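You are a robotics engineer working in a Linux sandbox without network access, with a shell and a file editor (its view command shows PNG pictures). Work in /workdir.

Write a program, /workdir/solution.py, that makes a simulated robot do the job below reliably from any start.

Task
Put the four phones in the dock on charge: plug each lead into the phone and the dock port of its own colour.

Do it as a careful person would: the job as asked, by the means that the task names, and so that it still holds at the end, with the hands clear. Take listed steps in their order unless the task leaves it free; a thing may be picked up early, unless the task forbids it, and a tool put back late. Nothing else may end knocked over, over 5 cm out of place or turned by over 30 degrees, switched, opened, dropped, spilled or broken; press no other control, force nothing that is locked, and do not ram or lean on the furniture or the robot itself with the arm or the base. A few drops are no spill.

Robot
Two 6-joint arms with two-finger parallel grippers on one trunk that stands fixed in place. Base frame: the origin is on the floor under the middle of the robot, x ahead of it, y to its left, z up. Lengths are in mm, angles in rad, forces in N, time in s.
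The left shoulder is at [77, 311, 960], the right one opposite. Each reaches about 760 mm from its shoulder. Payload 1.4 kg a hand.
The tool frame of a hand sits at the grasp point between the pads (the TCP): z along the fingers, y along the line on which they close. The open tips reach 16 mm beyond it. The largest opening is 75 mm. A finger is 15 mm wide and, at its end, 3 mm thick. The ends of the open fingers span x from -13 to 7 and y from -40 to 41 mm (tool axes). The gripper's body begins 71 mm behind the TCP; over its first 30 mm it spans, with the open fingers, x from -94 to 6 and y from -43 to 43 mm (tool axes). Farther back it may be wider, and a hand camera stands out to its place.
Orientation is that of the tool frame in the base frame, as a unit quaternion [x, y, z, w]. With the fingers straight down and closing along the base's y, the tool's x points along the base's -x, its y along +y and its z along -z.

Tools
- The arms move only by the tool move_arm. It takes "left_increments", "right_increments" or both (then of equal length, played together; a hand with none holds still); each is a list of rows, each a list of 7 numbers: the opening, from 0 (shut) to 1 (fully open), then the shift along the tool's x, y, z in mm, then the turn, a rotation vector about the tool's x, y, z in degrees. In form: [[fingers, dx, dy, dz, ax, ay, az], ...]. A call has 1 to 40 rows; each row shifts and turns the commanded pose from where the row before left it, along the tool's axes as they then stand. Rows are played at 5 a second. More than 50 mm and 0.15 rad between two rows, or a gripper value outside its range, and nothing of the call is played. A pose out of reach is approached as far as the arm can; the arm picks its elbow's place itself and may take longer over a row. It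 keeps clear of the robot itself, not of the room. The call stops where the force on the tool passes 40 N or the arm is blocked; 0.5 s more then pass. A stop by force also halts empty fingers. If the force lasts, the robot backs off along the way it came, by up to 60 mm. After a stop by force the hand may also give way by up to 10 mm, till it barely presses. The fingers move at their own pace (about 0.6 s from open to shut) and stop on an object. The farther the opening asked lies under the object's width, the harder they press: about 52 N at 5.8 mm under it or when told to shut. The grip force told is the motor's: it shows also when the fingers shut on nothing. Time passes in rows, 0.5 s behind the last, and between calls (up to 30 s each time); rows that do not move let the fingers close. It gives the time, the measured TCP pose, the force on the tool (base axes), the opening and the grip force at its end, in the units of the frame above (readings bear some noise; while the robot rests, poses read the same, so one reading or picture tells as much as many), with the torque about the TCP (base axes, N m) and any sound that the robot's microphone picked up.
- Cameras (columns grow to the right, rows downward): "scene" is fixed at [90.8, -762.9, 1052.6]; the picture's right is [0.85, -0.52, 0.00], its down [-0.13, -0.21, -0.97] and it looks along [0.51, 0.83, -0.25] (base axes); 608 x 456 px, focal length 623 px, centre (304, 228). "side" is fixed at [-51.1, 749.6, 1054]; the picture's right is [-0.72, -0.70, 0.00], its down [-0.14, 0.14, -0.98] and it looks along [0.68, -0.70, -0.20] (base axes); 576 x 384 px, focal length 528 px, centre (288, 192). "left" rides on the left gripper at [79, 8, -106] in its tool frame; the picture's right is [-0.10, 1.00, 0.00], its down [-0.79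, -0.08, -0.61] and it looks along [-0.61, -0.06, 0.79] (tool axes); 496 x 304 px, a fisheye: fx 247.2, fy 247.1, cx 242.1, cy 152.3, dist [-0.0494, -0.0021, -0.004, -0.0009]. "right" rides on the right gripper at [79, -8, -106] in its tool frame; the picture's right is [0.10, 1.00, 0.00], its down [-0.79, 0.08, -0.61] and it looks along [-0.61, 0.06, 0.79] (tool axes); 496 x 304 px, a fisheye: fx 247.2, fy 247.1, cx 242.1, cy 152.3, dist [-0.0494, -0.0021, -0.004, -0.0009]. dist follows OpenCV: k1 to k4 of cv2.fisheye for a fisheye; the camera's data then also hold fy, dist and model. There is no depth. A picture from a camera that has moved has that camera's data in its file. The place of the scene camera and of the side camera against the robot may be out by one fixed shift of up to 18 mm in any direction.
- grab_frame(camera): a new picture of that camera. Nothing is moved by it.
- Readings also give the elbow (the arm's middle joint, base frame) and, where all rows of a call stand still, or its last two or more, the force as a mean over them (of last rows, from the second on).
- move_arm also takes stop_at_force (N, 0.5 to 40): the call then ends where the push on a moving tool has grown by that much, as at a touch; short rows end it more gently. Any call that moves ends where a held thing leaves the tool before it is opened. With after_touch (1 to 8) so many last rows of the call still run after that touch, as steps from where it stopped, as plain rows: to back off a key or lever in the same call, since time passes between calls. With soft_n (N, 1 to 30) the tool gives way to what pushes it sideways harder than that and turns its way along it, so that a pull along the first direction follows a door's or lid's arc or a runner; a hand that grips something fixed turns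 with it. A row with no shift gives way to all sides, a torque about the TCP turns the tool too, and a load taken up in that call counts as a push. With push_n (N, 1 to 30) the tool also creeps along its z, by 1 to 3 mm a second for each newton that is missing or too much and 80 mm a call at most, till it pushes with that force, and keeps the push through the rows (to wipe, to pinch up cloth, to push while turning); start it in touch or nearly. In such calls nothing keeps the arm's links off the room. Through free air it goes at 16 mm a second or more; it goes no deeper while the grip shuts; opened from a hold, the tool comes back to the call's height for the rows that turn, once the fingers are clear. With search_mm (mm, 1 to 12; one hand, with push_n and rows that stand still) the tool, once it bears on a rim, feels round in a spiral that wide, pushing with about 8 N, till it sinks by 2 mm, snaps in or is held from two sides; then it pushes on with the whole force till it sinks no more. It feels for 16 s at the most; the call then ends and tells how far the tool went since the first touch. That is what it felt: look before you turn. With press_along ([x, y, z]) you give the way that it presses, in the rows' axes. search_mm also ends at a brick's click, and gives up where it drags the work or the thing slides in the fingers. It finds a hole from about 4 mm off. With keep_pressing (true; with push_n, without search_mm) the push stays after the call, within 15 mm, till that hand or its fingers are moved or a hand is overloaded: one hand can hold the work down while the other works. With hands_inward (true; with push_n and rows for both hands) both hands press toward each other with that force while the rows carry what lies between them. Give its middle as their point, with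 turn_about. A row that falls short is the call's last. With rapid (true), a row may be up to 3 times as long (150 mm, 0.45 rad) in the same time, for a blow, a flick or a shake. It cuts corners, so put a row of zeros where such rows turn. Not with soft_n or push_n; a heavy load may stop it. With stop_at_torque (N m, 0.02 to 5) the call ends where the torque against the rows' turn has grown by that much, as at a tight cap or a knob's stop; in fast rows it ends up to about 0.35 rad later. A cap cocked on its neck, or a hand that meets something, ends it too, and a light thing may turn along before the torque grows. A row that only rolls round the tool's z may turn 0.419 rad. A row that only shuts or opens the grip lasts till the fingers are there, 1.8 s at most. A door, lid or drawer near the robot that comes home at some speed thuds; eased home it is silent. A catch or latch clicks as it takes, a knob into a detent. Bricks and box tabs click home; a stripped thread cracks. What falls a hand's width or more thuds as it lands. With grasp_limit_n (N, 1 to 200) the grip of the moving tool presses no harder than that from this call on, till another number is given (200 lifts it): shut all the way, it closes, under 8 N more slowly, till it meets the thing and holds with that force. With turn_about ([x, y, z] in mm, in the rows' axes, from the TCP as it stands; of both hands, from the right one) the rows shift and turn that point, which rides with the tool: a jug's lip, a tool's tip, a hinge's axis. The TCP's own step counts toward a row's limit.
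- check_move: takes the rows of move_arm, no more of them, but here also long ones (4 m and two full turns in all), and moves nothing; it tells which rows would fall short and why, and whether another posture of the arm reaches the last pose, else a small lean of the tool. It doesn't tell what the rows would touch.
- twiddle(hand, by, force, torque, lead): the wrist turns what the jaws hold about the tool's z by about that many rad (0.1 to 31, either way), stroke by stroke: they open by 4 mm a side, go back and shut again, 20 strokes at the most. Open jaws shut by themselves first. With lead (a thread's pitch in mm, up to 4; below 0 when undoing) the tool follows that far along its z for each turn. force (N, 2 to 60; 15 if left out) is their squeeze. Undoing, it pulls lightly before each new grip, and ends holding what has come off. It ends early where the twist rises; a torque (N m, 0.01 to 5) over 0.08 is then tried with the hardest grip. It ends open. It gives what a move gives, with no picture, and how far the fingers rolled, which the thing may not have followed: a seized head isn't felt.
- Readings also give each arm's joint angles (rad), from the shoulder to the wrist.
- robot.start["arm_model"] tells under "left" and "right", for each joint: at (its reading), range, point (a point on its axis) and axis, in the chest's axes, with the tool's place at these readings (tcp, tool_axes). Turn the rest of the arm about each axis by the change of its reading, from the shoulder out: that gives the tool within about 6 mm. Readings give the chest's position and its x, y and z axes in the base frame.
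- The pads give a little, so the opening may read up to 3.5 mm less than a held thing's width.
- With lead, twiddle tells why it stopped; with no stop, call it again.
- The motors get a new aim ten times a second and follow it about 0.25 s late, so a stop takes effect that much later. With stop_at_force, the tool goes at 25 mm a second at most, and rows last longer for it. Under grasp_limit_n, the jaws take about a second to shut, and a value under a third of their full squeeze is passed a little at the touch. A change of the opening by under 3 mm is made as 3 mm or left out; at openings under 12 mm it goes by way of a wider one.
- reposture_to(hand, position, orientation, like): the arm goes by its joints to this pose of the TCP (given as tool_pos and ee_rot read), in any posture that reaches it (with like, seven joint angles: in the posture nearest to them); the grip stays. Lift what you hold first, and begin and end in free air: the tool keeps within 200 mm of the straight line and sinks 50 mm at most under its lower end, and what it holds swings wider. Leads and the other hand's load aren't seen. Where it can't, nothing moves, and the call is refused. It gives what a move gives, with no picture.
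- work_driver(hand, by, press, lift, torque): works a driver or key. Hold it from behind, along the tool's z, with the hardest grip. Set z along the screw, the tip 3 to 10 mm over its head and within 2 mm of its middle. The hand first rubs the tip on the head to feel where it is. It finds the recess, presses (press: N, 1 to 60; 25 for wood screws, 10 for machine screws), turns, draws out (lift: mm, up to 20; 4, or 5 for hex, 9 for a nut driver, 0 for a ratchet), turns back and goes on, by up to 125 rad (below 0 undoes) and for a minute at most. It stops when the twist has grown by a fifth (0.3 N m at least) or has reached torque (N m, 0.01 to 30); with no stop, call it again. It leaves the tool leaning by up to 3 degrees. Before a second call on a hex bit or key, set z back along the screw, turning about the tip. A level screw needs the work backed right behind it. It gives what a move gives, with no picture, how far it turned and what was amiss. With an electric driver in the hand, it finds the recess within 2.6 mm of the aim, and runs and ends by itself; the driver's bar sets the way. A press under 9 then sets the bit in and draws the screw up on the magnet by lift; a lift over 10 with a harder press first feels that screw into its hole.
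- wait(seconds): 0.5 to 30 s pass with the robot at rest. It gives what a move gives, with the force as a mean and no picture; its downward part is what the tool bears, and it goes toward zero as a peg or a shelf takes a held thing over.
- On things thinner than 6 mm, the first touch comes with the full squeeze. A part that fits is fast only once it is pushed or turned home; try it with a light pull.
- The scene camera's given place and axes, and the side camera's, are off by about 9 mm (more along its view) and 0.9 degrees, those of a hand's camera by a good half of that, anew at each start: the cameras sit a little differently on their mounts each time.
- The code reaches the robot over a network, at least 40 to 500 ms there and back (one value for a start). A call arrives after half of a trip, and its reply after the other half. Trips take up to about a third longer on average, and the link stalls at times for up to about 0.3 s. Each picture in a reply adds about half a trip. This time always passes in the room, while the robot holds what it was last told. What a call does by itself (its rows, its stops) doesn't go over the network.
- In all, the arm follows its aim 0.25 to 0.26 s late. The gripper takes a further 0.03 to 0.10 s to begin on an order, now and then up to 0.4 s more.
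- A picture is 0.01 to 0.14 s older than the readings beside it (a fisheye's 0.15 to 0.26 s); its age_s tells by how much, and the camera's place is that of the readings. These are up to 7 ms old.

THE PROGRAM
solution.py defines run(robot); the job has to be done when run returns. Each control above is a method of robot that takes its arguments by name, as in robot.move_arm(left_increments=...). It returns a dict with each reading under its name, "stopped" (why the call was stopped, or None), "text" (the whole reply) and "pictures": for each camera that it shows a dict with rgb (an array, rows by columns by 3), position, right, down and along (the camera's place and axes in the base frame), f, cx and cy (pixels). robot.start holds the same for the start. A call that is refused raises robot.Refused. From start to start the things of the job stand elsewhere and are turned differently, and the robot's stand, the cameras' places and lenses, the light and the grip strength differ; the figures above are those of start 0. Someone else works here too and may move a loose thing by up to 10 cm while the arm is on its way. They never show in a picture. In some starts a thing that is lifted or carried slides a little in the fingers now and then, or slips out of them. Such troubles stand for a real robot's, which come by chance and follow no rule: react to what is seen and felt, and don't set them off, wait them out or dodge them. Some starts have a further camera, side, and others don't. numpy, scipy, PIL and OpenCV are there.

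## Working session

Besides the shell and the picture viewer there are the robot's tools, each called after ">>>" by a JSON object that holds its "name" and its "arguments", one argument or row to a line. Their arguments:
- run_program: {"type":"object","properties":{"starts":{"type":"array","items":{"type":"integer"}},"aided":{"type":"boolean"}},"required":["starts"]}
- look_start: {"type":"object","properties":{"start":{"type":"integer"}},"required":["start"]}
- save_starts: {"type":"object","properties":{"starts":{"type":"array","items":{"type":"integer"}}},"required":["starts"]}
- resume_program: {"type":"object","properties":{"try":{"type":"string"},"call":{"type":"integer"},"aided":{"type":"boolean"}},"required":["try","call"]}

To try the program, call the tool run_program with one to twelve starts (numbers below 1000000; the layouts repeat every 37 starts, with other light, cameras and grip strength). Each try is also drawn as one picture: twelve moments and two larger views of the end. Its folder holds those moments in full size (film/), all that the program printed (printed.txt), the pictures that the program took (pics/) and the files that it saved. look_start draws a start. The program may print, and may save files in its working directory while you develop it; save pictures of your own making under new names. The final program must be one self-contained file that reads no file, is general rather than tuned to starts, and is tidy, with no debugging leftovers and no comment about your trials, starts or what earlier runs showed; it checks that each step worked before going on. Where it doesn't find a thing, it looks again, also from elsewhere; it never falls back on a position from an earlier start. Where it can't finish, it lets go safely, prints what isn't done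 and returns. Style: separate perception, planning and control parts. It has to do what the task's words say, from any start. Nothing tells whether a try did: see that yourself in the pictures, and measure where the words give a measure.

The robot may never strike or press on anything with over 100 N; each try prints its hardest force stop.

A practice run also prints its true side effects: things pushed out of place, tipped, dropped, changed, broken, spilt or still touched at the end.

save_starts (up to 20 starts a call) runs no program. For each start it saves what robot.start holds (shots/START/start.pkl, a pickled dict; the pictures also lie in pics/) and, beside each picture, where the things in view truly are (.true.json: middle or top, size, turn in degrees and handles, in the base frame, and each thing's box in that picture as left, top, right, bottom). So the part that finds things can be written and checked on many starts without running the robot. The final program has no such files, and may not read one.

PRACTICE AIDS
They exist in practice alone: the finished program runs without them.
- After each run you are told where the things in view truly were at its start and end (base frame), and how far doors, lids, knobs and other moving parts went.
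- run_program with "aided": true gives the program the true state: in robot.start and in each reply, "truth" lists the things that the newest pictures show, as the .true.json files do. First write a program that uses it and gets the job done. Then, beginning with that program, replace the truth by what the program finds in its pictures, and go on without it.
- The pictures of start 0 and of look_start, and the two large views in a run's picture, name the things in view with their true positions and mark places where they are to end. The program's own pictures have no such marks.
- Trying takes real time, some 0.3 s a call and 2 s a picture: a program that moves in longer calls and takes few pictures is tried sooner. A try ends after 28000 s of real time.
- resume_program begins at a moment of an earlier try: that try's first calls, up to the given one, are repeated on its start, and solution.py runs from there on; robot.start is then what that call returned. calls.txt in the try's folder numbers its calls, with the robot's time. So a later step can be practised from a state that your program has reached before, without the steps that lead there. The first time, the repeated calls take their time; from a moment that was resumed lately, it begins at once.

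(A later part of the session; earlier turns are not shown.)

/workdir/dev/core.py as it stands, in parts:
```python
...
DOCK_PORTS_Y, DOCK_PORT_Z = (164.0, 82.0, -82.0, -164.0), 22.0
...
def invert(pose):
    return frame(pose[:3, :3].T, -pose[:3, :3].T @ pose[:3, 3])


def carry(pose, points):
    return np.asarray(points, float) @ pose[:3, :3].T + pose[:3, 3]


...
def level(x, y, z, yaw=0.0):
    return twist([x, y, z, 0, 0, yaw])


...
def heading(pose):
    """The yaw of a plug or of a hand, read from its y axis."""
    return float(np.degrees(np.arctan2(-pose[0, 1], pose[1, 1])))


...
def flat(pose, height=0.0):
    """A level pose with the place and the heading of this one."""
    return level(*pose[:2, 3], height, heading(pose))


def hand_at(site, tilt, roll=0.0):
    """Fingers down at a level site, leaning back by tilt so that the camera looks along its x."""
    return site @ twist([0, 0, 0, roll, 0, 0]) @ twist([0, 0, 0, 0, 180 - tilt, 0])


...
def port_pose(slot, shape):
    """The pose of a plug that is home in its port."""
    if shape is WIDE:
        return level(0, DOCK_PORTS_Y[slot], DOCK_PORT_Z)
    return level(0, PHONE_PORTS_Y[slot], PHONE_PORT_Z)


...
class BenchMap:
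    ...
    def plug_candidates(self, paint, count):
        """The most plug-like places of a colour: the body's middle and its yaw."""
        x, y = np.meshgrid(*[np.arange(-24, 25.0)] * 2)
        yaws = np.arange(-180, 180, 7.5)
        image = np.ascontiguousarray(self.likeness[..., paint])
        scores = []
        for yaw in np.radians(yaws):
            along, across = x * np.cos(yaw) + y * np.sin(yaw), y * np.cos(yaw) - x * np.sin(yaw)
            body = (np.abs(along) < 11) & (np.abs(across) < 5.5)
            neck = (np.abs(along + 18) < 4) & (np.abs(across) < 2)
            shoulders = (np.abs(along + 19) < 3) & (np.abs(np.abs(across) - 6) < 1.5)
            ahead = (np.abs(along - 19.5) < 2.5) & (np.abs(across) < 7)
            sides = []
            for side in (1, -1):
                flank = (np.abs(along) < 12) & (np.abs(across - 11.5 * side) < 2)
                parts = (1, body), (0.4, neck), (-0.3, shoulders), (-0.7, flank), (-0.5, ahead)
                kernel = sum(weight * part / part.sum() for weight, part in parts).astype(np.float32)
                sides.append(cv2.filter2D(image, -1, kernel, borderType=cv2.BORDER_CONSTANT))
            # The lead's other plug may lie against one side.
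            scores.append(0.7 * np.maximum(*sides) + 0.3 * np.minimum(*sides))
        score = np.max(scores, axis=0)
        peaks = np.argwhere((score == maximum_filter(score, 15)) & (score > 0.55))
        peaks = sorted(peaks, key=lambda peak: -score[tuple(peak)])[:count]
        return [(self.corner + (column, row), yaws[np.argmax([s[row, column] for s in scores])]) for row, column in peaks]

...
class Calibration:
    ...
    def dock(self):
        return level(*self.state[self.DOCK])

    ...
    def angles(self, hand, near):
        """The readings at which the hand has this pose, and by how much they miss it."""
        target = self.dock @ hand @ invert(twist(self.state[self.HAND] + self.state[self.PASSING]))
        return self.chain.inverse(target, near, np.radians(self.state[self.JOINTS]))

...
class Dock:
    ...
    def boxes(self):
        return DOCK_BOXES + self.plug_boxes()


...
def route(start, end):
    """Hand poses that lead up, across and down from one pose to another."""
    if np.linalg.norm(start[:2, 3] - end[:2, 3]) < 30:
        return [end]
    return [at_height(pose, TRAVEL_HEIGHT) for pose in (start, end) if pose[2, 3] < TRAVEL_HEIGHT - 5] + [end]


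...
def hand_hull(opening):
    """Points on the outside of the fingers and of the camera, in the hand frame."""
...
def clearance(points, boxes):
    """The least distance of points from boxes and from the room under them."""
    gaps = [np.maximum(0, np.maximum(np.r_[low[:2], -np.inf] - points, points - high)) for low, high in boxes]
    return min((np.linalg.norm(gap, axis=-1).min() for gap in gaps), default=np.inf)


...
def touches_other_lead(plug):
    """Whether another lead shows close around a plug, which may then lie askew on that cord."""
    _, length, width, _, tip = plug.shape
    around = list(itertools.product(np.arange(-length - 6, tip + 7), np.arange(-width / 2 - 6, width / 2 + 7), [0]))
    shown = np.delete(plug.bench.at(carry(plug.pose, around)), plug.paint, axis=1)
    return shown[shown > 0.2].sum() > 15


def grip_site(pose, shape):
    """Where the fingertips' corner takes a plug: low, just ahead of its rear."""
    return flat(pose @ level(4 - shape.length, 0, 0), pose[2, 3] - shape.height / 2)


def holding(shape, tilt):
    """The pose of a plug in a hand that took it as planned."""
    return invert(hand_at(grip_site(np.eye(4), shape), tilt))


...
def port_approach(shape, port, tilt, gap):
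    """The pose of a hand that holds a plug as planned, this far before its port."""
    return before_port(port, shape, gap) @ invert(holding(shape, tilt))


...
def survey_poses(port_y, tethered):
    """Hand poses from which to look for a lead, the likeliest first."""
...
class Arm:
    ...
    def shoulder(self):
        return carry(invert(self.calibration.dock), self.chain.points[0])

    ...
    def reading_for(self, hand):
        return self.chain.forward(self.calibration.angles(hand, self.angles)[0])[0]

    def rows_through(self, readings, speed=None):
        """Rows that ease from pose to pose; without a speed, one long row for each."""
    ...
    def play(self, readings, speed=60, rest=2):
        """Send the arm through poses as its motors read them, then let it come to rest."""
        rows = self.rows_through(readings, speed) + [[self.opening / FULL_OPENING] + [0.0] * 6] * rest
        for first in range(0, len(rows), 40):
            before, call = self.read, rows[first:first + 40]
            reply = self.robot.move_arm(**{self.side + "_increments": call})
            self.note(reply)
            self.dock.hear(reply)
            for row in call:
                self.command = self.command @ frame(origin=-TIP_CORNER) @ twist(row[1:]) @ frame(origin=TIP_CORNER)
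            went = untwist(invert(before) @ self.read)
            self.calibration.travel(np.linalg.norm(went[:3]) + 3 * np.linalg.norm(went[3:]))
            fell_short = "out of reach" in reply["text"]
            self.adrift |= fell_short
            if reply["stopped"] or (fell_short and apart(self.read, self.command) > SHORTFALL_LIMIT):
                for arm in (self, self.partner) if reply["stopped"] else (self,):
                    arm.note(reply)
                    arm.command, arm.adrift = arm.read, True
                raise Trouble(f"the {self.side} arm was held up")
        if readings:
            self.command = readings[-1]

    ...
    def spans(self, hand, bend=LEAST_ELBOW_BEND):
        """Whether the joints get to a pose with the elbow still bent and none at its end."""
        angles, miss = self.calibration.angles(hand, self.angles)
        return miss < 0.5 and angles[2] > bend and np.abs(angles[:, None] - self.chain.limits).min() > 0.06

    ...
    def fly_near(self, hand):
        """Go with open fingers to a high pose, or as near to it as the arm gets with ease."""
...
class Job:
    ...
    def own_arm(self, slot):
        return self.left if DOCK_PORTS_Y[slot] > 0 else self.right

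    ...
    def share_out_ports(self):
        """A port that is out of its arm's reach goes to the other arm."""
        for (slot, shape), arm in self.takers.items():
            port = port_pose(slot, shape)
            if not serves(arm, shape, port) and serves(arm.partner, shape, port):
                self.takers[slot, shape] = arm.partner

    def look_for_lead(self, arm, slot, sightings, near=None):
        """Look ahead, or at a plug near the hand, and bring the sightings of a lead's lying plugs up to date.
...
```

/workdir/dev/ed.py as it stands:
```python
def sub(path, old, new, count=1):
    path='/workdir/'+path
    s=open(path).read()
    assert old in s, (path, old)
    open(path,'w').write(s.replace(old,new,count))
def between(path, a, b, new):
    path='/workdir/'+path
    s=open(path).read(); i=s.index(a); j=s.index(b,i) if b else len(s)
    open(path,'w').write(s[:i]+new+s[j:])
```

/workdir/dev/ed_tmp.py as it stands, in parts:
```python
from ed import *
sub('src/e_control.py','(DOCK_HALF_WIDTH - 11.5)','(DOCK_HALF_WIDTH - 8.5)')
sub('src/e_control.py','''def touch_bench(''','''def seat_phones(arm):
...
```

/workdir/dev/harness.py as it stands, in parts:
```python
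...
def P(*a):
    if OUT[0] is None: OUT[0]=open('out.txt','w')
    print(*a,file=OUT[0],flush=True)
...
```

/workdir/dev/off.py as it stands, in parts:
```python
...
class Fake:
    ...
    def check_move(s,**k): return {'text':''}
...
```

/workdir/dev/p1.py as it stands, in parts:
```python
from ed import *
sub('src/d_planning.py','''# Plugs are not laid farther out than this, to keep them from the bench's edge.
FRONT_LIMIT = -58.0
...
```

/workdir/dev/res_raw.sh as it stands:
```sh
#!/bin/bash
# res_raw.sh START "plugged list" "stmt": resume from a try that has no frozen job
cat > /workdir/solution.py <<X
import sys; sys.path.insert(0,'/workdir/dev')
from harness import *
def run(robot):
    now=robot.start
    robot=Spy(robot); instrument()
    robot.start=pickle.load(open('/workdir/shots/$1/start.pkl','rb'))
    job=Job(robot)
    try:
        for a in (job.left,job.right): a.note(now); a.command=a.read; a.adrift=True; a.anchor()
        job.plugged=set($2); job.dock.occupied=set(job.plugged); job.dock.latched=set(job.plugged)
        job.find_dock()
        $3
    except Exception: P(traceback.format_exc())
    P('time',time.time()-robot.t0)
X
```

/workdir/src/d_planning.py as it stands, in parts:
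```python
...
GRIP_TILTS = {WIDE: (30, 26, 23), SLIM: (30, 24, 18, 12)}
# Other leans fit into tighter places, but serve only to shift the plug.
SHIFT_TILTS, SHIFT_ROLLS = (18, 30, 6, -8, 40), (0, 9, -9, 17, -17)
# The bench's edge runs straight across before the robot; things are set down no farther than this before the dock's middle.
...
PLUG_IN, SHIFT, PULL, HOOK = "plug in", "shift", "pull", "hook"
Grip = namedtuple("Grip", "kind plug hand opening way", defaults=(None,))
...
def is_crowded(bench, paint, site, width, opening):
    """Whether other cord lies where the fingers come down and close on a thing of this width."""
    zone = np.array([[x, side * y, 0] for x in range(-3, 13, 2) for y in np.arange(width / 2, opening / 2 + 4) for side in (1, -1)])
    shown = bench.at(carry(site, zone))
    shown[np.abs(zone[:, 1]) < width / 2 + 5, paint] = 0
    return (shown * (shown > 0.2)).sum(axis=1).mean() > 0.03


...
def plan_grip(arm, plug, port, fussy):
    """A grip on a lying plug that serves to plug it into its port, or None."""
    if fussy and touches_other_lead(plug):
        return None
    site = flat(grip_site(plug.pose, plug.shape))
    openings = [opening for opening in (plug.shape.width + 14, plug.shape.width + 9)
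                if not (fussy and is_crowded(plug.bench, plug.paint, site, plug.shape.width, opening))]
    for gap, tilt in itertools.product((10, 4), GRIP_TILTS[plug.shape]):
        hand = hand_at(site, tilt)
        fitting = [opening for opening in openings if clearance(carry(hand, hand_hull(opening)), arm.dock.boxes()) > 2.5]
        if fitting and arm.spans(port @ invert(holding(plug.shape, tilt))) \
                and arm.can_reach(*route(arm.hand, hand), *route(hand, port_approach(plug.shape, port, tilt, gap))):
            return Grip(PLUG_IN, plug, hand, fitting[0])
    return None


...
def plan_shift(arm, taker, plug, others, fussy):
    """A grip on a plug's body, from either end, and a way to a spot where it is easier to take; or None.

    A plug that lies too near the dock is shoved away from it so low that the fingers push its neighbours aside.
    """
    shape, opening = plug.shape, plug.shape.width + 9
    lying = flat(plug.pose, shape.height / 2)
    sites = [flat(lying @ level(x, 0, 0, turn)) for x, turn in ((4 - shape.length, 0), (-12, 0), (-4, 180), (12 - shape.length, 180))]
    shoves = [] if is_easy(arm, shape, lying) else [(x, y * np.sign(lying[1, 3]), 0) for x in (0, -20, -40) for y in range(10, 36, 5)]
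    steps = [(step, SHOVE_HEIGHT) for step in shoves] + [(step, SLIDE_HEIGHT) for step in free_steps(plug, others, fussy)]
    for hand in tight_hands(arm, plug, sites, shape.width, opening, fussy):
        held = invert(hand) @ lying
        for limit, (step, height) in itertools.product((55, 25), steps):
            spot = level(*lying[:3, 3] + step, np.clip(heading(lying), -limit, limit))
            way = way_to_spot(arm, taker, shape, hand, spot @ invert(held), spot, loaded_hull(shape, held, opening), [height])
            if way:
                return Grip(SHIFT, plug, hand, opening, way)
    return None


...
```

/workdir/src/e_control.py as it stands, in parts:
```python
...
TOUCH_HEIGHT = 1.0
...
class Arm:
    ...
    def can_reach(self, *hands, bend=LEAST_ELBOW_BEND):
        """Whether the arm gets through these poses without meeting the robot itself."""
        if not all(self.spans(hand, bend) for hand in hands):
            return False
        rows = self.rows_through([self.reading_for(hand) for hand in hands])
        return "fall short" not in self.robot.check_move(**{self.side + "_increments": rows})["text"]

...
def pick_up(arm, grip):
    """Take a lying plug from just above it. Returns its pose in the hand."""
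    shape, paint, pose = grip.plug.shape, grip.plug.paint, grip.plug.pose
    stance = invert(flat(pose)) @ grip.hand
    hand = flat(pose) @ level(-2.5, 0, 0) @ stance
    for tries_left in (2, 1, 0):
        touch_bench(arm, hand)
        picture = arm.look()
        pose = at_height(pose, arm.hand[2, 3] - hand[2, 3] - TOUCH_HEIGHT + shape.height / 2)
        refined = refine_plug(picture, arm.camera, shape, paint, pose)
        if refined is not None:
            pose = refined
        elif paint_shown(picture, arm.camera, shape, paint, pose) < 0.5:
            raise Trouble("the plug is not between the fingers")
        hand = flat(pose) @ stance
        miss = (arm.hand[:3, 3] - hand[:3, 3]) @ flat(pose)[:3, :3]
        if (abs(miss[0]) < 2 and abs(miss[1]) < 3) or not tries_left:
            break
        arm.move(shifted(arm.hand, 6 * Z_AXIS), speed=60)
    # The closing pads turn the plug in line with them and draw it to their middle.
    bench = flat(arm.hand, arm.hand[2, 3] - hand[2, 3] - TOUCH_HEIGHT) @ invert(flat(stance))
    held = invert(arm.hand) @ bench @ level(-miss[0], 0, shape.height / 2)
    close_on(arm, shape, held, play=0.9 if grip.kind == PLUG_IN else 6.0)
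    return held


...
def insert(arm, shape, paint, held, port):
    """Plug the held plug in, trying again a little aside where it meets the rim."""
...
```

View /workdir/v/a347.png

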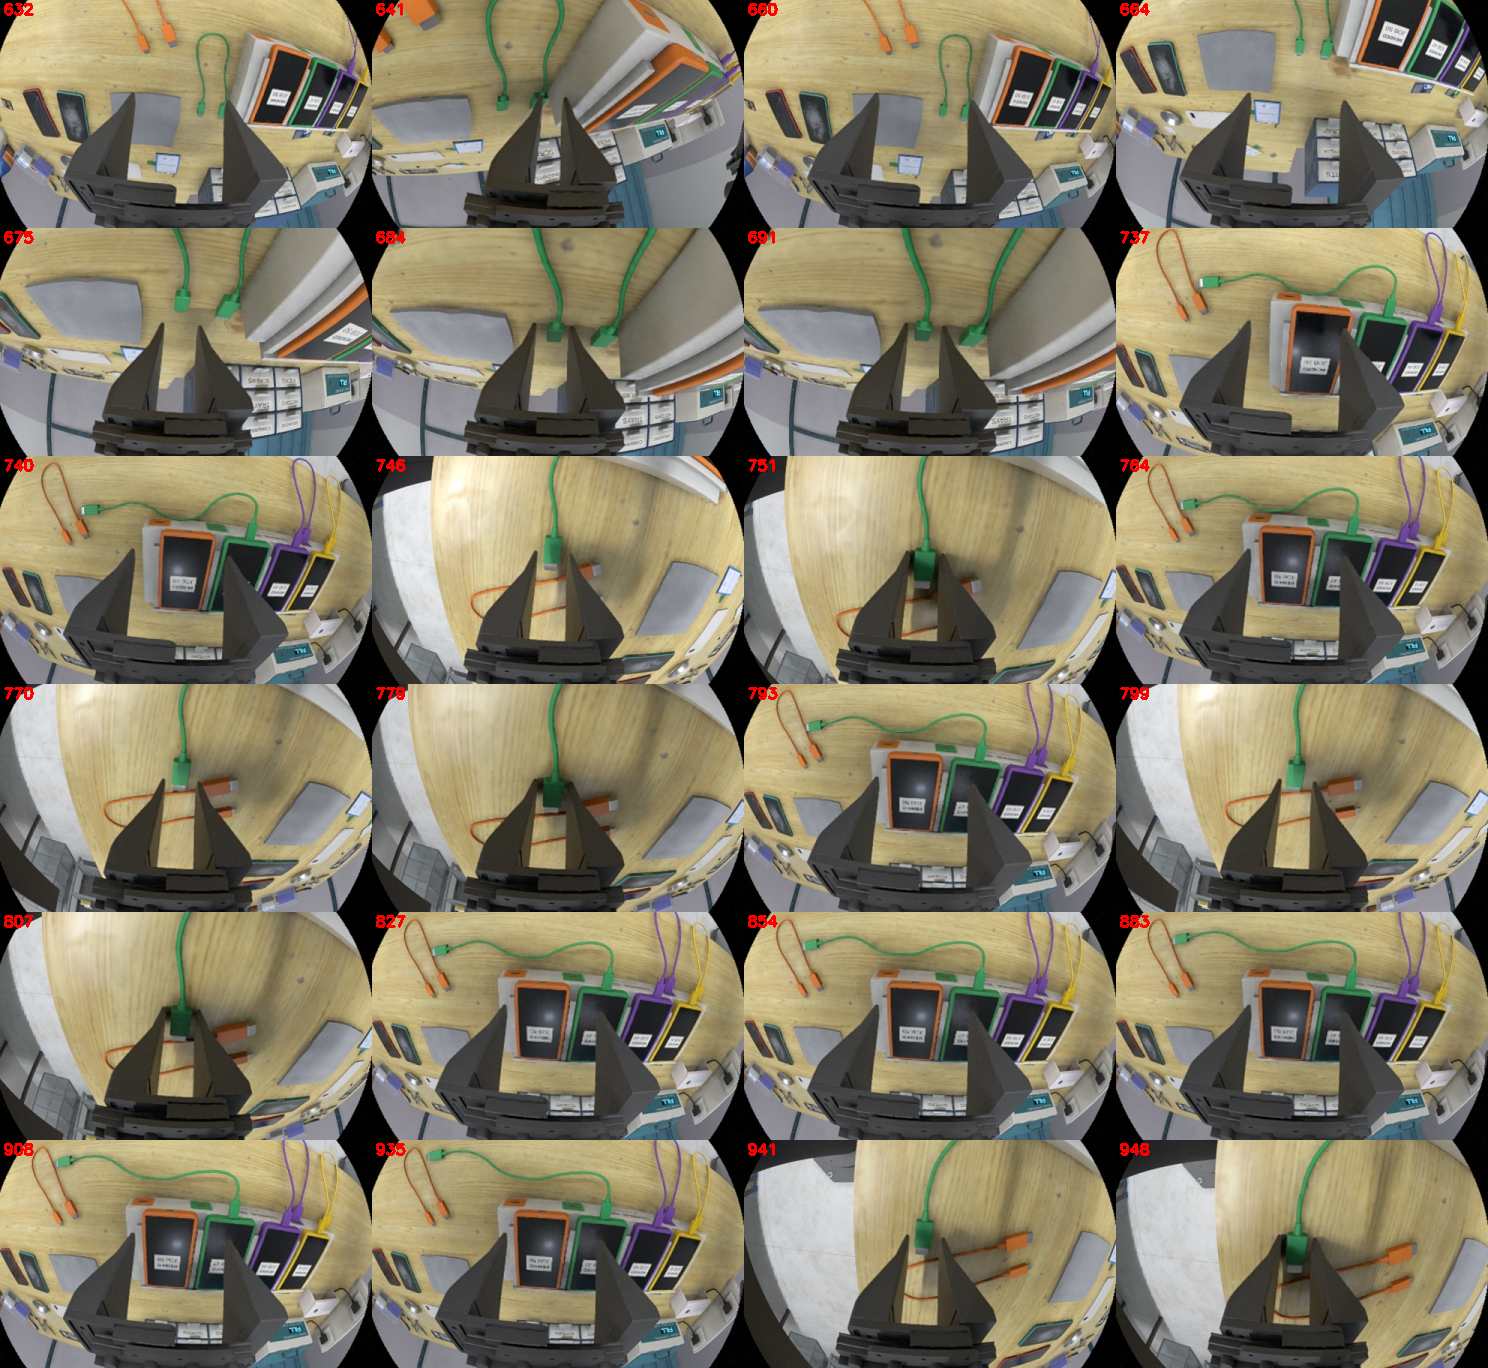

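View /workdir/v/b347.png

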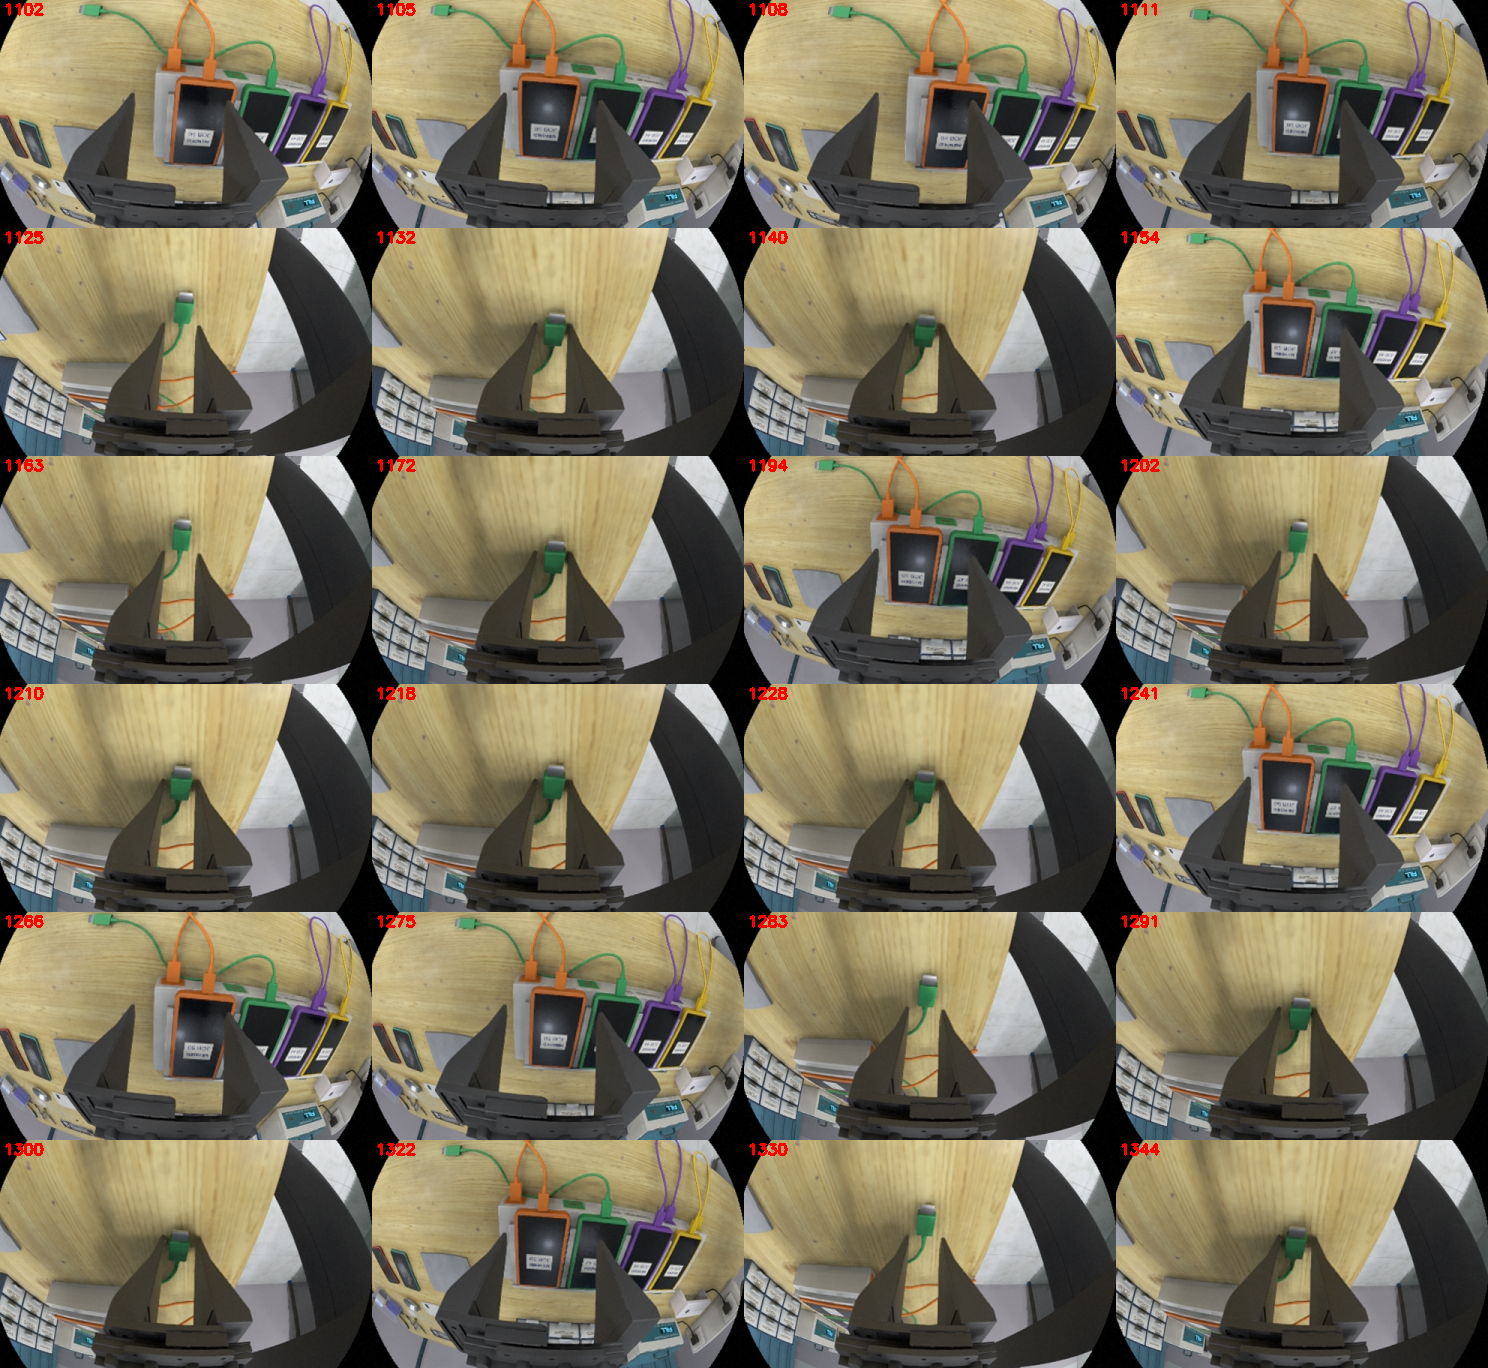

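```bash
cd /workdir; cat dev/harness.py | head -120; cat > dev/q_grip.py <<'X'
from harness import *
def why(job, slot):
    job.share_out_ports()
    P({(s,sh.name):a.side for (s,sh),a in job.takers.items()})
    arm=job.own_arm(slot); sightings=[]
    P('dock',arm.calibration.dock[:3,3].round(0),heading(arm.calibration.dock),'shoulder',arm.shoulder.round(0))
    for pose in survey_poses(DOCK_PORTS_Y[slot], True)[:3]:
        arm.fly_near(pose)
        known=job.look_for_lead(arm,slot,sightings)
        if known: break
    for plug in known.values():
        port=port_pose(slot,plug.shape)
        site=flat(grip_site(plug.pose,plug.shape))
        P(plug.shape.name,plug.pose[:3,3].round(0),heading(plug.pose),'touch',touches_other_lead(plug))
        def txt(*hands):
            sp=[arm.spans(h) for h in hands]
            rows=arm.rows_through([arm.reading_for(h) for h in hands])
            return sp, arm.robot.check_move(**{arm.side+'_increments':rows})['text'][:300]
        for tilt in (30,26,23,18,12,6):
            hand=hand_at(site,tilt)
            P('tilt',tilt,'clear',clearance(carry(hand,hand_hull(plug.shape.width+9)),arm.dock.boxes()),'angles',arm.calibration.angles(hand,arm.angles)[0].round(2),'spans port',arm.spans(port@invert(holding(plug.shape,tilt))))
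            P('   to plug',txt(*route(arm.hand,hand)))
            for gap in (10,4):
                P('   port',gap,txt(*route(arm.hand,port_approach(plug.shape,port,tilt,gap))))
                P('   both',gap,txt(*route(arm.hand,hand),*route(hand,port_approach(plug.shape,port,tilt,gap))))
    P(arm.chain.limits)
X
bash dev/res_raw.sh 347 "[(1,WIDE),(1,SLIM),(0,WIDE),(0,SLIM),(2,SLIM)]" "import q_grip; q_grip.why(job,2)"; sed -n 676,690p runs/088_start347/calls.txt
```

```text
"""dev only: wraps the robot and the program's steps to log them"""
import sys,pickle,time,traceback,functools
sys.path.insert(0,'/workdir/dev')
import core
from core import *
np.set_printoptions(precision=1,suppress=True,linewidth=220)
OUT=[None]; SPY=[None]; KEEP=[True]
def P(*a):
    if OUT[0] is None: OUT[0]=open('out.txt','w')
    print(*a,file=OUT[0],flush=True)
class Spy:
    def __init__(s,robot):
        s.robot=robot; s.start=robot.start; s.Refused=robot.Refused; s.n=0; s.T={}; s.last=robot.start; s.upd(robot.start); s.t0=time.time(); s.pics=0; SPY[0]=s
    def upd(s,r):
        for t in r.get('truth',[]): s.T[t['name']]=t
    def __getattr__(s,name):
        f=getattr(s.robot,name)
        def g(**k):
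            r=f(**k); s.n+=1; s.upd(r)
            if 'left_tool_pos' in r: s.last=r
            if r.get('stopped') or 'out of reach' in r['text'] and name=='move_arm': P('   !!',s.n,r.get('stopped'),[l for l in r['text'].split('\n') if 'reach' in l])
            if name=='check_move' and 'fall short' in r['text']: P('      check',s.n,r['text'][:160].replace('\n',' '))
            if True:
                for l in r['text'].split('\n'):
                    if 'sound' in l or 'heard' in l: P('      ',s.n,l[:120])
            return r
        return g
    def show(s,name):
        t=s.T.get(name); d=s.T.get('charging dock')
        if not t or not d: return None
        D=level(*d['centre'][:2],720,d['yaw']+90)@level(-72,0,0)
        return carry(invert(D),t['centre']).round(0),round((t.get('yaw',0)-d['yaw']+180)%360-180),t.get('tilt')
def dump(name,obj):
    pickle.dump(obj,open(name+'.pkl','wb'))
def keep(arm,picture,tag,**more):
    dump('%03d_%s'%(arm.robot.n,tag),dict(data=picture.data,hand=arm.hand,mount=arm.mount,width=arm.width,read=arm.read,angles=arm.angles,truth=dict(arm.robot.T),dock=arm.calibration.dock,paints=arm.dock.paints,occupied=[(s,h.name) for s,h in arm.dock.occupied],load=plug_hull(*arm.load) if arm.load else None,doubt=arm.calibration.doubt(arm.angles),**more))
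_init=Picture.__init__
def init(self,data): _init(self,data); self.data=data
Picture.__init__=init
def pose6(T): return np.r_[T[:3,3],Rotation.from_matrix(T[:3,:3]).as_euler('ZYX',degrees=True)]
def hand6(H): return np.r_[H[:3,3],Rotation.from_matrix(H[:3,:3]@np.diag([-1,1,-1])).as_euler('ZYX',degrees=True)]
def freeze(name,job,**more):
    arms=[job.left,job.right]; r=arms[0].robot
    for a in arms: a.robot=None
    tried,job.tried=job.tried,[]
    dump(name,dict(job=job,n=r.n,**more))
    job.tried=tried
    for a in arms: a.robot=r
    P('frozen',name,'at call',r.n)
def thaw(path,spy):
    d=pickle.load(open(path,'rb')); j=d['job']
    for a in (j.left,j.right): a.robot=spy; a.adrift=getattr(a,'adrift',False); a.posture=spy.start[a.side+'_joint angles']
    j.plugged,j.dock.occupied,j.dock.latched=({(s,WIDE if sh==WIDE else SLIM) for s,sh in S} for S in (j.plugged,j.dock.occupied,j.dock.latched))
    if not hasattr(j,'takers'): j.takers={(s,h):j.own_arm(s) for s in range(4) for h in (WIDE,SLIM)}
    j.takers={(s,WIDE if h==WIDE else SLIM):a for (s,h),a in j.takers.items()}
    j.tried=[]; j.combs=0; j.dock.popped=False
    spy.n=d['n']; return d
def wrap(owner,name,after=None,before=None):
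    if not hasattr(owner,name): return
    f=getattr(owner,name)
    @functools.wraps(f)
    def g(*a,**k):
        if before: before(*a,**k)
        try: r=f(*a,**k)
        except Trouble as e:
            if not getattr(e,'told',0): P(SPY[0].n,'TROUBLE in',name,e); e.told=1
            raise
        if after: after(r,*a,**k)
        return r
    setattr(owner,name,g)
N=lambda:SPY[0].n
def lead_truth(paint): return {sh.name:SPY[0].show(f'{sh.name} {COLOURS[paint]} plug') for sh in (WIDE,SLIM)}
CTX={}
def instrument():
    look=Arm.look
    def look2(a,*x,**k):
        H=a.hand; p=look(a,*x,**k); CTX['jump']=untwist(invert(H)@a.hand)
        if KEEP[0]: keep(a,p,a.side,sighted=a.sighting is not None)
        CTX['sight']=a.sighting and (a.sighting.inliers,round(float(a.sighting.share),2))
        if np.abs(CTX['jump']).max()>4 or a.sighting is None: P('     look',N(),a.side,hand6(a.hand).round(0),CTX['jump'],CTX['sight'])
        return p
    Arm.look=look2
    fp=core.fit_plug
    def fp2(*a,**k):
        r=fp(*a,**k); CTX.setdefault('fits',[]).append(r); return r
    core.fit_plug=fp2
    def clear(*a,**k): CTX['fits']=[]
    def shares(): s=[round(float(f.share),2) for f,_ in CTX['fits']]; return s if len(s)<5 else (s[0],max(s))
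    wrap(core,'locate_dock',lambda r,a:P(N(),'located',a.side,a.calibration.state[:10],untwist(invert(a.given_mount)@a.mount)[:3]))
    wrap(core,'find_plugs',lambda r,p,c,b,paint,sh:P('  ',N(),'plugs',COLOURS[paint],[(l.shape.name,pose6(l.pose)[:4].round(0),round(float(l.quality),2),round(l.distance)) for l in r]))
    def told(r,nm,pl,f):
        if r is None or r.way: P('  ',N(),'plan',nm,pl.shape.name,'fussy' if f else '',*([None] if r is None else [hand6(r.hand).round(0),r.opening,hand6(r.way[-1]).round(0)]))
        else: P('  ',N(),'grip',hand6(r.hand).round(0),r.opening)
    wrap(core,'plan_grip',lambda r,a,pl,o,f:told(r,'grip',pl,f))
    wrap(core,'plan_shift',lambda r,a,t,pl,o,f:told(r,'shift',pl,f))
    wrap(core,'plan_draw',lambda r,a,t,pl,o,f,k:told(r,k,pl,f))
    wrap(core,'plan_comb',lambda r,a,s,h:P('  ',N(),'plan comb',r and [hand6(w).round(0) for w in r]))
    wrap(core,'rake',lambda r,a,w:P(N(),'raked',hand6(a.hand),a.force))
    def tk(r,j):
        t=''.join(a.side[0] for a in j.takers.values())
        if t!=CTX.get('tk'): P(N(),'takers',t)
        CTX['tk']=t
    wrap(Job,'share_out_ports',tk)
    wrap(BenchMap,'lies_over',lambda r,b,pl,p:r and P('  ',N(),'lies over',COLOURS[pl.paint],pl.shape.name))
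    wrap(core,'plan_lift',lambda r,a,pl:told(r,'lift',pl,False))
    wrap(core,'run_under_dock',lambda r,p:P(N(),'under dock',np.array(r)))
    wrap(core,'lift_dock',lambda r,a,d:P(N(),'lifted dock',round(d),*([SPY[0].T['charging dock']['centre']] if SPY[0].T else [])))
    wrap(Job,'take_lead_off',None,lambda j,*a:freeze('job%03d'%N(),j))
    wrap(core,'plan_room',lambda r,*a:P(N(),'room',r))
    wrap(core,'push_dock',lambda r,a,*d:P(N(),'pushed dock',*([SPY[0].T['charging dock']['centre']] if SPY[0].T else [])))
    wrap(core,'touch_bench',lambda r,a,h:P('  ',N(),'touch',hand6(a.hand),'aim',hand6(h)[:2],a.force))
    wrap(core,'pick_up',lambda r,a,g:P(N(),'picked',g.plug.shape.name,'w',a.width,untwist(invert(flat(g.plug.pose,g.plug.shape.height/2))@g.hand@r)[[0,2,4]],shares()),clear)
    def tipinfo(a,shape,held,aim): return pose6(invert(aim)@a.hand@held@level(shape.tip,0,0))
    def tr(a,shape,aim):
        slot=int(np.argmin([abs(port_pose(k,shape)[1,3]-aim[1,3]) for k in range(4)]))
        return [SPY[0].show(f'{shape.name} {COLOURS[a.dock.paints[slot]]} plug')] if SPY[0].T else []
    wrap(core,'find_held_plug',lambda r,p,m,shape,paint,held:P('  ',N(),'in hand',None if r is None else untwist(invert(held)@r)[[0,2,4]],*([SPY[0].show(f'{shape.name} {COLOURS[paint]} plug')] if SPY[0].T else [])))
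    wrap(core,'plan_carry',lambda r,a,shape,held,*x:P('  ',N(),'carry',[pose6(h@held)[:3].round(0) for h in r]))
    wrap(core,'hold_dock',lambda r,a,y:P(N(),'hold',hand6(a.hand),a.force))
    wrap(core,'line_up',lambda r,a,shape,held,aim:P('  ',N(),'lined up',tipinfo(a,shape,held,aim),CTX['sight'],a.force,*tr(a,shape,aim)))
676 1136.6 s move_arm
677 1137.1 s check_move
678 1140.4 s move_arm
679 1140.7 s grab_frame
680 1141.5 s check_move
681 1143.6 s move_arm
682 1143.9 s grab_frame
683 1146.0 s check_move
684 1146.4 s check_move
685 1146.8 s check_move
686 1147.2 s check_move
687 1153.2 s move_arm
688 1153.5 s grab_frame
689 1154.5 s check_move
690 1157.2 s move_arm
```

>>> {"name": "resume_program", "arguments": {
  "try": "088_start347",
  "call": 682,
  "aided": true
}}

```text
start 347: the program ran to its end; ended at 1229 s after 85 calls; force stops 0; side effects: none; picture: runs/090_start347/film.png
truly, at the start (base frame, mm): yellow lead middle [356.0, 498.0, 722.0]; wide yellow plug middle [418.0, 560.0, 724.0], turned -59.0 degrees; slim yellow plug middle [440.0, 524.0, 724.0], turned -59.0 degrees; purple lead middle [415.0, 446.0, 722.0]; wide purple plug middle [499.0, 473.0, 724.0], turned -86.0 degrees; slim purple plug middle [502.0, 431.0, 724.0], turned -86.0 degrees; green lead middle [463.0, -69.0, 722.0]; wide green plug middle [545.0, -31.0, 724.0], turned -86.0 degrees; slim green plug middle [548.0, -73.0, 724.0], turned -86.0 degrees; orange lead middle [350.0, -202.0, 722.0]; wide orange plug middle [418.0, -146.0, 724.0], turned -64.0 degrees; slim orange plug middle [437.0, -183.0, 724.0], turned -64.0 degrees; yellow phone middle [427.0, 268.0, 771.0], turned -91.0 degrees; purple phone middle [425.0, 186.0, 771.0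], turned -91.0 degrees; orange phone middle [420.0, 22.0, 771.0], turned -91.0 degrees; green phone middle [422.0, 104.0, 771.0], turned -91.0 degrees
truly, at the end (base frame, mm): yellow lead middle [285.0, 288.0, 739.0]; wide yellow plug middle [365.0, 317.0, 742.0], turned -88.0 degrees; slim yellow plug middle [368.0, 276.0, 771.0], turned -88.0 degrees; purple lead middle [289.0, 206.0, 738.0]; wide purple plug middle [369.0, 236.0, 742.0], turned -88.0 degrees; slim purple plug middle [371.0, 195.0, 771.0], turned -88.0 degrees; green lead middle [367.0, 18.0, 740.0]; wide green plug middle [386.0, -124.0, 724.0], turned -177.0 degrees; slim green plug middle [375.0, 113.0, 771.0], turned -87.0 degrees; orange lead middle [350.0, -202.0, 722.0]; wide orange plug middle [418.0, -146.0, 724.0], turned -64.0 degrees; slim orange plug middle [437.0, -183.0, 724.0], turned -64.0 degrees; orange phone middle [459.0, 33.0, 771.0], turned -87.0 degrees; green phone middle [457.0, 117.0, 771.0], turned -87.0 degrees; charging dock middle [458.0, 157.0, 748.0], turned -87.0 degrees; yellow phone middle [450.0, 279.0, 771.0], turned -88.0 degrees
truly, parts that move: curing lamp key slides from 0 (shut) to 2 (open) mm: -0 at the start, -0 to -0 on the way, -0 at the end
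```

```bash
cd /workdir; grep -vE "^ +check|look|frozen" runs/090_start347/out.txt | cut -c1-420 | sed 's/\\n/ /g' | head -70
```

```text
30 located left [381.6 158.7 713.8   2.7   0.    0.8   0.2   0.1   0.4  -1.4] [ 0.8  0.7 -6.1]
50 located right [382.7 153.5 718.6   1.2  -0.6   0.5   0.3   1.1  -0.9  -2.3] [ 2.1 -2.3 -4.3]
52 takers llllrrrr
{(0, 'wide'): 'left', (0, 'slim'): 'left', (1, 'wide'): 'left', (1, 'slim'): 'left', (2, 'wide'): 'right', (2, 'slim'): 'right', (3, 'wide'): 'right', (3, 'slim'): 'right'}
dock [383. 154. 719.] 1.1830325814449838 shoulder [-332. -447.  201.]
   55 plugs green [('wide', array([ -12., -289.,    4.,  -88.]), 0.88, 310)]
wide [ -12. -289.    4.] -87.99307601507145 touch True
tilt 30 clear 0.0 angles [0.7 0.8 1.6 0.9 2.  2.1] spans port True
   to plug ([np.False_, np.False_], 'every row is in reach')
   port 10 ([np.True_, np.True_], 'every row is in reach')
   both 10 ([np.False_, np.False_, np.False_, np.True_, np.True_], 'every row is in reach')
   port 4 ([np.True_, np.True_], 'every row is in reach')
   both 4 ([np.False_, np.False_, np.False_, np.True_, np.True_], 'every row is in reach')
tilt 26 clear 1.8844647261557332 angles [0.6 0.8 1.7 0.8 2.  2.1] spans port True
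   to plug ([np.False_, np.False_], 'every row is in reach')
   port 10 ([np.True_, np.True_], 'every row is in reach')
   both 10 ([np.False_, np.False_, np.False_, np.True_, np.True_], 'every row is in reach')
   port 4 ([np.True_, np.True_], 'every row is in reach')
   both 4 ([np.False_, np.False_, np.False_, np.True_, np.True_], 'every row is in reach')
tilt 23 clear 6.723566029483402 angles [0.6 0.8 1.8 0.8 1.9 2.1] spans port True
   to plug ([np.False_, np.False_], 'every row is in reach')
   port 10 ([np.True_, np.True_], 'every row is in reach')
   both 10 ([np.False_, np.False_, np.False_, np.True_, np.True_], 'every row is in reach')
   port 4 ([np.True_, np.True_], 'every row is in reach')
   both 4 ([np.False_, np.False_, np.False_, np.True_, np.True_], 'every row is in reach')
tilt 18 clear 16.936475890482917 angles [0.6 0.7 1.8 0.7 1.9 2.1] spans port True
   to plug ([np.False_, np.False_], 'every row is in reach')
   port 10 ([np.True_, np.True_], 'every row is in reach')
   both 10 ([np.False_, np.False_, np.False_, np.True_, np.True_], 'every row is in reach')
   port 4 ([np.True_, np.True_], 'every row is in reach')
   both 4 ([np.False_, np.False_, np.False_, np.True_, np.True_], 'every row is in reach')
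tilt 12 clear 27.064570934824204 angles [0.5 0.7 1.9 0.6 1.8 2.1] spans port True
   to plug ([np.False_, np.False_], 'every row is in reach')
   port 10 ([np.True_, np.True_], 'every row is in reach')
   both 10 ([np.False_, np.False_, np.False_, np.True_, np.True_], 'every row is in reach')
   port 4 ([np.True_, np.True_], 'every row is in reach')
   both 4 ([np.False_, np.False_, np.False_, np.True_, np.True_], 'every row is in reach')
tilt 6 clear 37.15053881093103 angles [0.5 0.7 1.9 0.5 1.7 2. ] spans port True
   to plug ([np.False_, np.False_], 'every row is in reach')
   port 10 ([np.True_, np.True_], 'every row is in reach')
   both 10 ([np.False_, np.False_, np.False_, np.True_, np.True_], 'every row is in reach')
   port 4 ([np.True_, np.True_], 'every row is in reach')
   both 4 ([np.False_, np.False_, np.False_, np.True_, np.True_], 'every row is in reach')
[[-2.6  3. ]
 [-1.5  2.1]
 [ 0.   3.1]
 [-1.5  1.5]
 [ 0.   3.1]
 [-2.1  2.1]]
time 35.40866279602051
```

```bash
cd /workdir; cat src/a_head.py | sed -n 60,155p; grep -n "def find_held_plug" -A32 src/b_perception.py; grep -n "def refine_plug" -A22 src/b_perception.py; grep -n "def coincide" -A8 src/*.py
```

```text
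def frame(rotation=None, origin=(0.0, 0.0, 0.0)):
    pose = np.eye(4)
    if rotation is not None:
        pose[:3, :3] = rotation
    pose[:3, 3] = origin
    return pose


def invert(pose):
    return frame(pose[:3, :3].T, -pose[:3, :3].T @ pose[:3, 3])


def carry(pose, points):
    return np.asarray(points, float) @ pose[:3, :3].T + pose[:3, 3]


def twist(vector):
    """The pose of a shift and a rotation vector."""
    return frame(cv2.Rodrigues(np.radians(np.asarray(vector[3:], float)))[0], vector[:3])


def untwist(pose):
    return np.r_[pose[:3, 3], Rotation.from_matrix(pose[:3, :3]).as_rotvec(degrees=True)]


def level(x, y, z, yaw=0.0):
    return twist([x, y, z, 0, 0, yaw])


def shifted(pose, by):
    return frame(pose[:3, :3], pose[:3, 3] + by)


def apart(pose, other):
    return float(np.linalg.norm(pose[:3, 3] - other[:3, 3]))


def moved(before, after, point):
    """How a point of a thing has shifted from one pose of the thing to another, along its former axes."""
    return carry(invert(before) @ after, point) - point


def heading(pose):
    """The yaw of a plug or of a hand, read from its y axis."""
    return float(np.degrees(np.arctan2(-pose[0, 1], pose[1, 1])))


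def bearing(start, end):
    """The yaw of the way from one point to another."""
    return float(np.degrees(np.arctan2(end[1] - start[1], end[0] - start[0])))


def at_height(pose, height):
    return shifted(pose, (0, 0, height - pose[2, 3]))


def flat(pose, height=0.0):
    """A level pose with the place and the heading of this one."""
    return level(*pose[:2, 3], height, heading(pose))


def hand_at(site, tilt, roll=0.0):
    """Fingers down at a level site, leaning back by tilt so that the camera looks along its x."""
    return site @ twist([0, 0, 0, roll, 0, 0]) @ twist([0, 0, 0, 0, 180 - tilt, 0])


def hand_pose(point, yaw, tilt):
    return hand_at(level(*point, yaw), tilt)


def unit(vectors):
    return vectors / (np.linalg.norm(vectors, axis=-1, keepdims=True) + 1e-9)


def rotation_of(columns):
    u, _, vt = np.linalg.svd(np.array(columns, float).T)
    return u @ vt


def in_sight(points, eye, boxes):
    """Which points can be seen from eye past the boxes."""
    seen = np.ones(points.shape[:-1], bool)
    for low, high in boxes:
        near, far = ((np.asarray(corner) + margin - eye) / (points - eye + 1e-9) for corner, margin in ((low, -2), (high, 2)))
        seen &= np.minimum(near, far).max(axis=-1) > np.minimum(1, np.maximum(near, far).min(axis=-1))
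    return seen


def port_pose(slot, shape):
    """The pose of a plug that is home in its port."""
    if shape is WIDE:
        return level(0, DOCK_PORTS_Y[slot], DOCK_PORT_Z)
    return level(0, PHONE_PORTS_Y[slot], PHONE_PORT_Z)


454:def find_held_plug(picture, mount, shape, paint, held):
455-    """The pose of a plug between the pads (in the hand frame), or None if it does not show.
456-
457-    It was taken as held, but may have lain askew, or slid or tipped since. That shows in three
458-    edges: the bottom of its rear, where its tint begins, and the two ends of its top.
459-    """
460-    eye = carry(invert(held), mount[:3, 3])
461-    pivot = frame(origin=(13 - shape.length, 0, 0))
462-    across = unit(np.cross(Y_AXIS, eye - pivot[:3, 3]))
463-    offsets = np.arange(-12, 12.01, 0.1)
464-    colour, top = np.dstack([picture.hue, np.log(picture.brightness + 5)]), shape.height / 2 - 0.5
465-    corners = np.array([[0.6 - shape.length, 0, -top], [0.6 - shape.length, 0, top], [-1, 0, top]])
466-
467-    def change_at(corner, shares):
468-        line = corner + np.outer(shares, shape.width * Y_AXIS)
469-        pixels = picture.project(carry(invert(mount) @ held, line + offsets[:, None, None] * across))
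470-        return 10 * gaussian_filter1d(picture.sample(colour, pixels).mean(axis=1), 4, axis=0, order=1)
471-
472-    def tipped(pitch):
473-        return pivot @ twist([0, 0, 0, 0, pitch, 0]) @ invert(pivot)
474-
475-    flanks = np.array([-0.38, -0.32, -0.26, 0.26, 0.32, 0.38])
476-    changes = (np.maximum(change_at(corners[0], flanks)[:, :2] @ unit(HUES[paint]), 0),
477-               np.linalg.norm(change_at(corners[1], flanks), axis=1),
478-               np.linalg.norm(change_at(corners[2], np.linspace(-0.33, 0.33, 9)), axis=1))
479-    peaks = [change / (maximum_filter(change, 21) + faint) for change, faint in zip(changes, (0.15, 0.15, 0.07))]
480-    readings = []
481-    for pitch in np.arange(-30, 30.1, 0.5):
482-        places = carry(tipped(pitch), corners)
483-        shifts = (places - corners) @ across
484-        bottom, rear, front = (np.interp(offsets + shift, offsets, peak) for shift, peak in zip(shifts, peaks))
485-        # Where the top is seen edge-on, its two ends make only one edge.
486-        distinct = min(1, 0.5 + abs(np.cross(unit(places[1] - eye), places[2] - eye)[1]) / 4)
440:def refine_plug(picture, camera, shape, paint, pose):
441-    """The pose of a plug that lies at a known height near an expected one, or None."""
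442-    fits = [fit_plug(picture, camera, shape, paint, pose @ level(x, y, 0), [4, 4, 0.3, 1, 1, 4], (5, 3, 2, 1.5))
443-            for x, y in ((0, 0), (-7, 0), (7, 0), (0, 5), (0, -5), (-7, 5), (-7, -5))]
444-    fit, pose = max(fits, key=lambda entry: entry[0].inliers)
445-    return pose if fit.share > 0.45 and fit.inliers >= 10 else None
446-
447-
448-def paint_shown(picture, camera, shape, paint, pose):
449-    """How much of its colour shows on the rear half of a plug that is expected to have this pose."""
450-    rear = [[x - shape.length, y, shape.height / 2] for x in (1.5, 5, 9) for y in (-3.5, 0, 3.5)]
451-    return picture.sample(picture.likeness, picture.project(carry(invert(camera) @ pose, rear)))[:, paint].mean()
452-
453-
454-def find_held_plug(picture, mount, shape, paint, held):
455-    """The pose of a plug between the pads (in the hand frame), or None if it does not show.
456-
457-    It was taken as held, but may have lain askew, or slid or tipped since. That shows in three
458-    edges: the bottom of its rear, where its tint begins, and the two ends of its top.
459-    """
460-    eye = carry(invert(held), mount[:3, 3])
461-    pivot = frame(origin=(13 - shape.length, 0, 0))
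462-    across = unit(np.cross(Y_AXIS, eye - pivot[:3, 3]))
src/b_perception.py:405:def coincide(plug, other):
src/b_perception.py-406-    """Whether two sightings are of the same body."""
src/b_perception.py-407-    return np.linalg.norm((middle_of(plug) - middle_of(other))[:2]) < 12
src/b_perception.py-408-
src/b_perception.py-409-
src/b_perception.py-410-def best_reading(sightings, worth):
src/b_perception.py-411-    """The sightings, one of each shape at the most, that are worth most together."""
src/b_perception.py-412-    pairs = [pair for pair in itertools.combinations(sightings, 2) if pair[0].shape is not pair[1].shape and not coincide(*pair)]
src/b_perception.py-413-    return list(max([(), *zip(sightings), *pairs], key=lambda plugs: sum(map(worth, plugs))))
```

```bash
cd /workdir; mkdir -p bak/src_088; cp src/*.py bak/src_088/; cat > /tmp/e.py <<'X'
import sys; sys.path.insert(0,'/workdir/dev')
from ed import sub
sub('src/d_planning.py','''# Other leans fit into tighter places, but serve only to shift the plug.
''','''# On a plug that is turned farther than the wrist easily goes, the hand may stand askew: the closing pads turn it in line.
EASY_YAW, GRIP_SKEWS = 55, (0, 12, 24)
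# Other leans fit into tighter places, but serve only to shift the plug.
''')
sub('src/d_planning.py','''    site = flat(grip_site(plug.pose, plug.shape))
    openings = [opening for opening in (plug.shape.width + 14, plug.shape.width + 9)
                if not (fussy and is_crowded(plug.bench, plug.paint, site, plug.shape.width, opening))]
    for gap, tilt in itertools.product((10, 4), GRIP_TILTS[plug.shape]):
        hand = hand_at(site, tilt)
        fitting = [opening for opening in openings if clearance(carry(hand, hand_hull(opening)), arm.dock.boxes()) > 2.5]
        if fitting and arm.spans(port @ invert(holding(plug.shape, tilt))) \\
                and arm.can_reach(*route(arm.hand, hand), *route(hand, port_approach(plug.shape, port, tilt, gap))):
            return Grip(PLUG_IN, plug, hand, fitting[0])
    return None
''','''    shape, yaw = plug.shape, heading(plug.pose)
    site = flat(grip_site(plug.pose, shape))
    for skew, gap, tilt in itertools.product(GRIP_SKEWS if abs(yaw) > EASY_YAW else (0,), (10, 4), GRIP_TILTS[shape]):
        hand = hand_at(site @ level(0, 0, 0, -np.sign(yaw) * skew), tilt)
        fitting = [opening for opening in (shape.width + skew / 3 + 14, shape.width + skew / 3 + 9)
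                   if clearance(carry(hand, hand_hull(opening)), arm.dock.boxes()) > 2.5
                   and not (fussy and is_crowded(plug.bench, plug.paint, site, shape.width, opening))]
        if fitting and arm.spans(port @ invert(holding(shape, tilt))) \\
                and arm.can_reach(*route(arm.hand, hand), *route(hand, port_approach(shape, port, tilt, gap))):
            return Grip(PLUG_IN, plug, hand, fitting[0])
    return None
''')
sub('src/d_planning.py','itertools.product((55, 25), steps)','itertools.product((EASY_YAW, 25), steps)')
sub('src/e_control.py','''    bench = flat(arm.hand, arm.hand[2, 3] - hand[2, 3] - TOUCH_HEIGHT) @ invert(flat(stance))
''','''    in_line = level(*stance[:2, 3], 0, 180 * round(heading(stance) / 180))
    bench = flat(arm.hand, arm.hand[2, 3] - hand[2, 3] - TOUCH_HEIGHT) @ invert(in_line)
''')
X
python3 /tmp/e.py; bash dev/build.sh; bash dev/res_raw.sh 347 "[(1,WIDE),(1,SLIM),(0,WIDE),(0,SLIM),(2,SLIM)]" "job.connect(2); P('plugged',len(job.plugged))"
```

```text
(no output)
```

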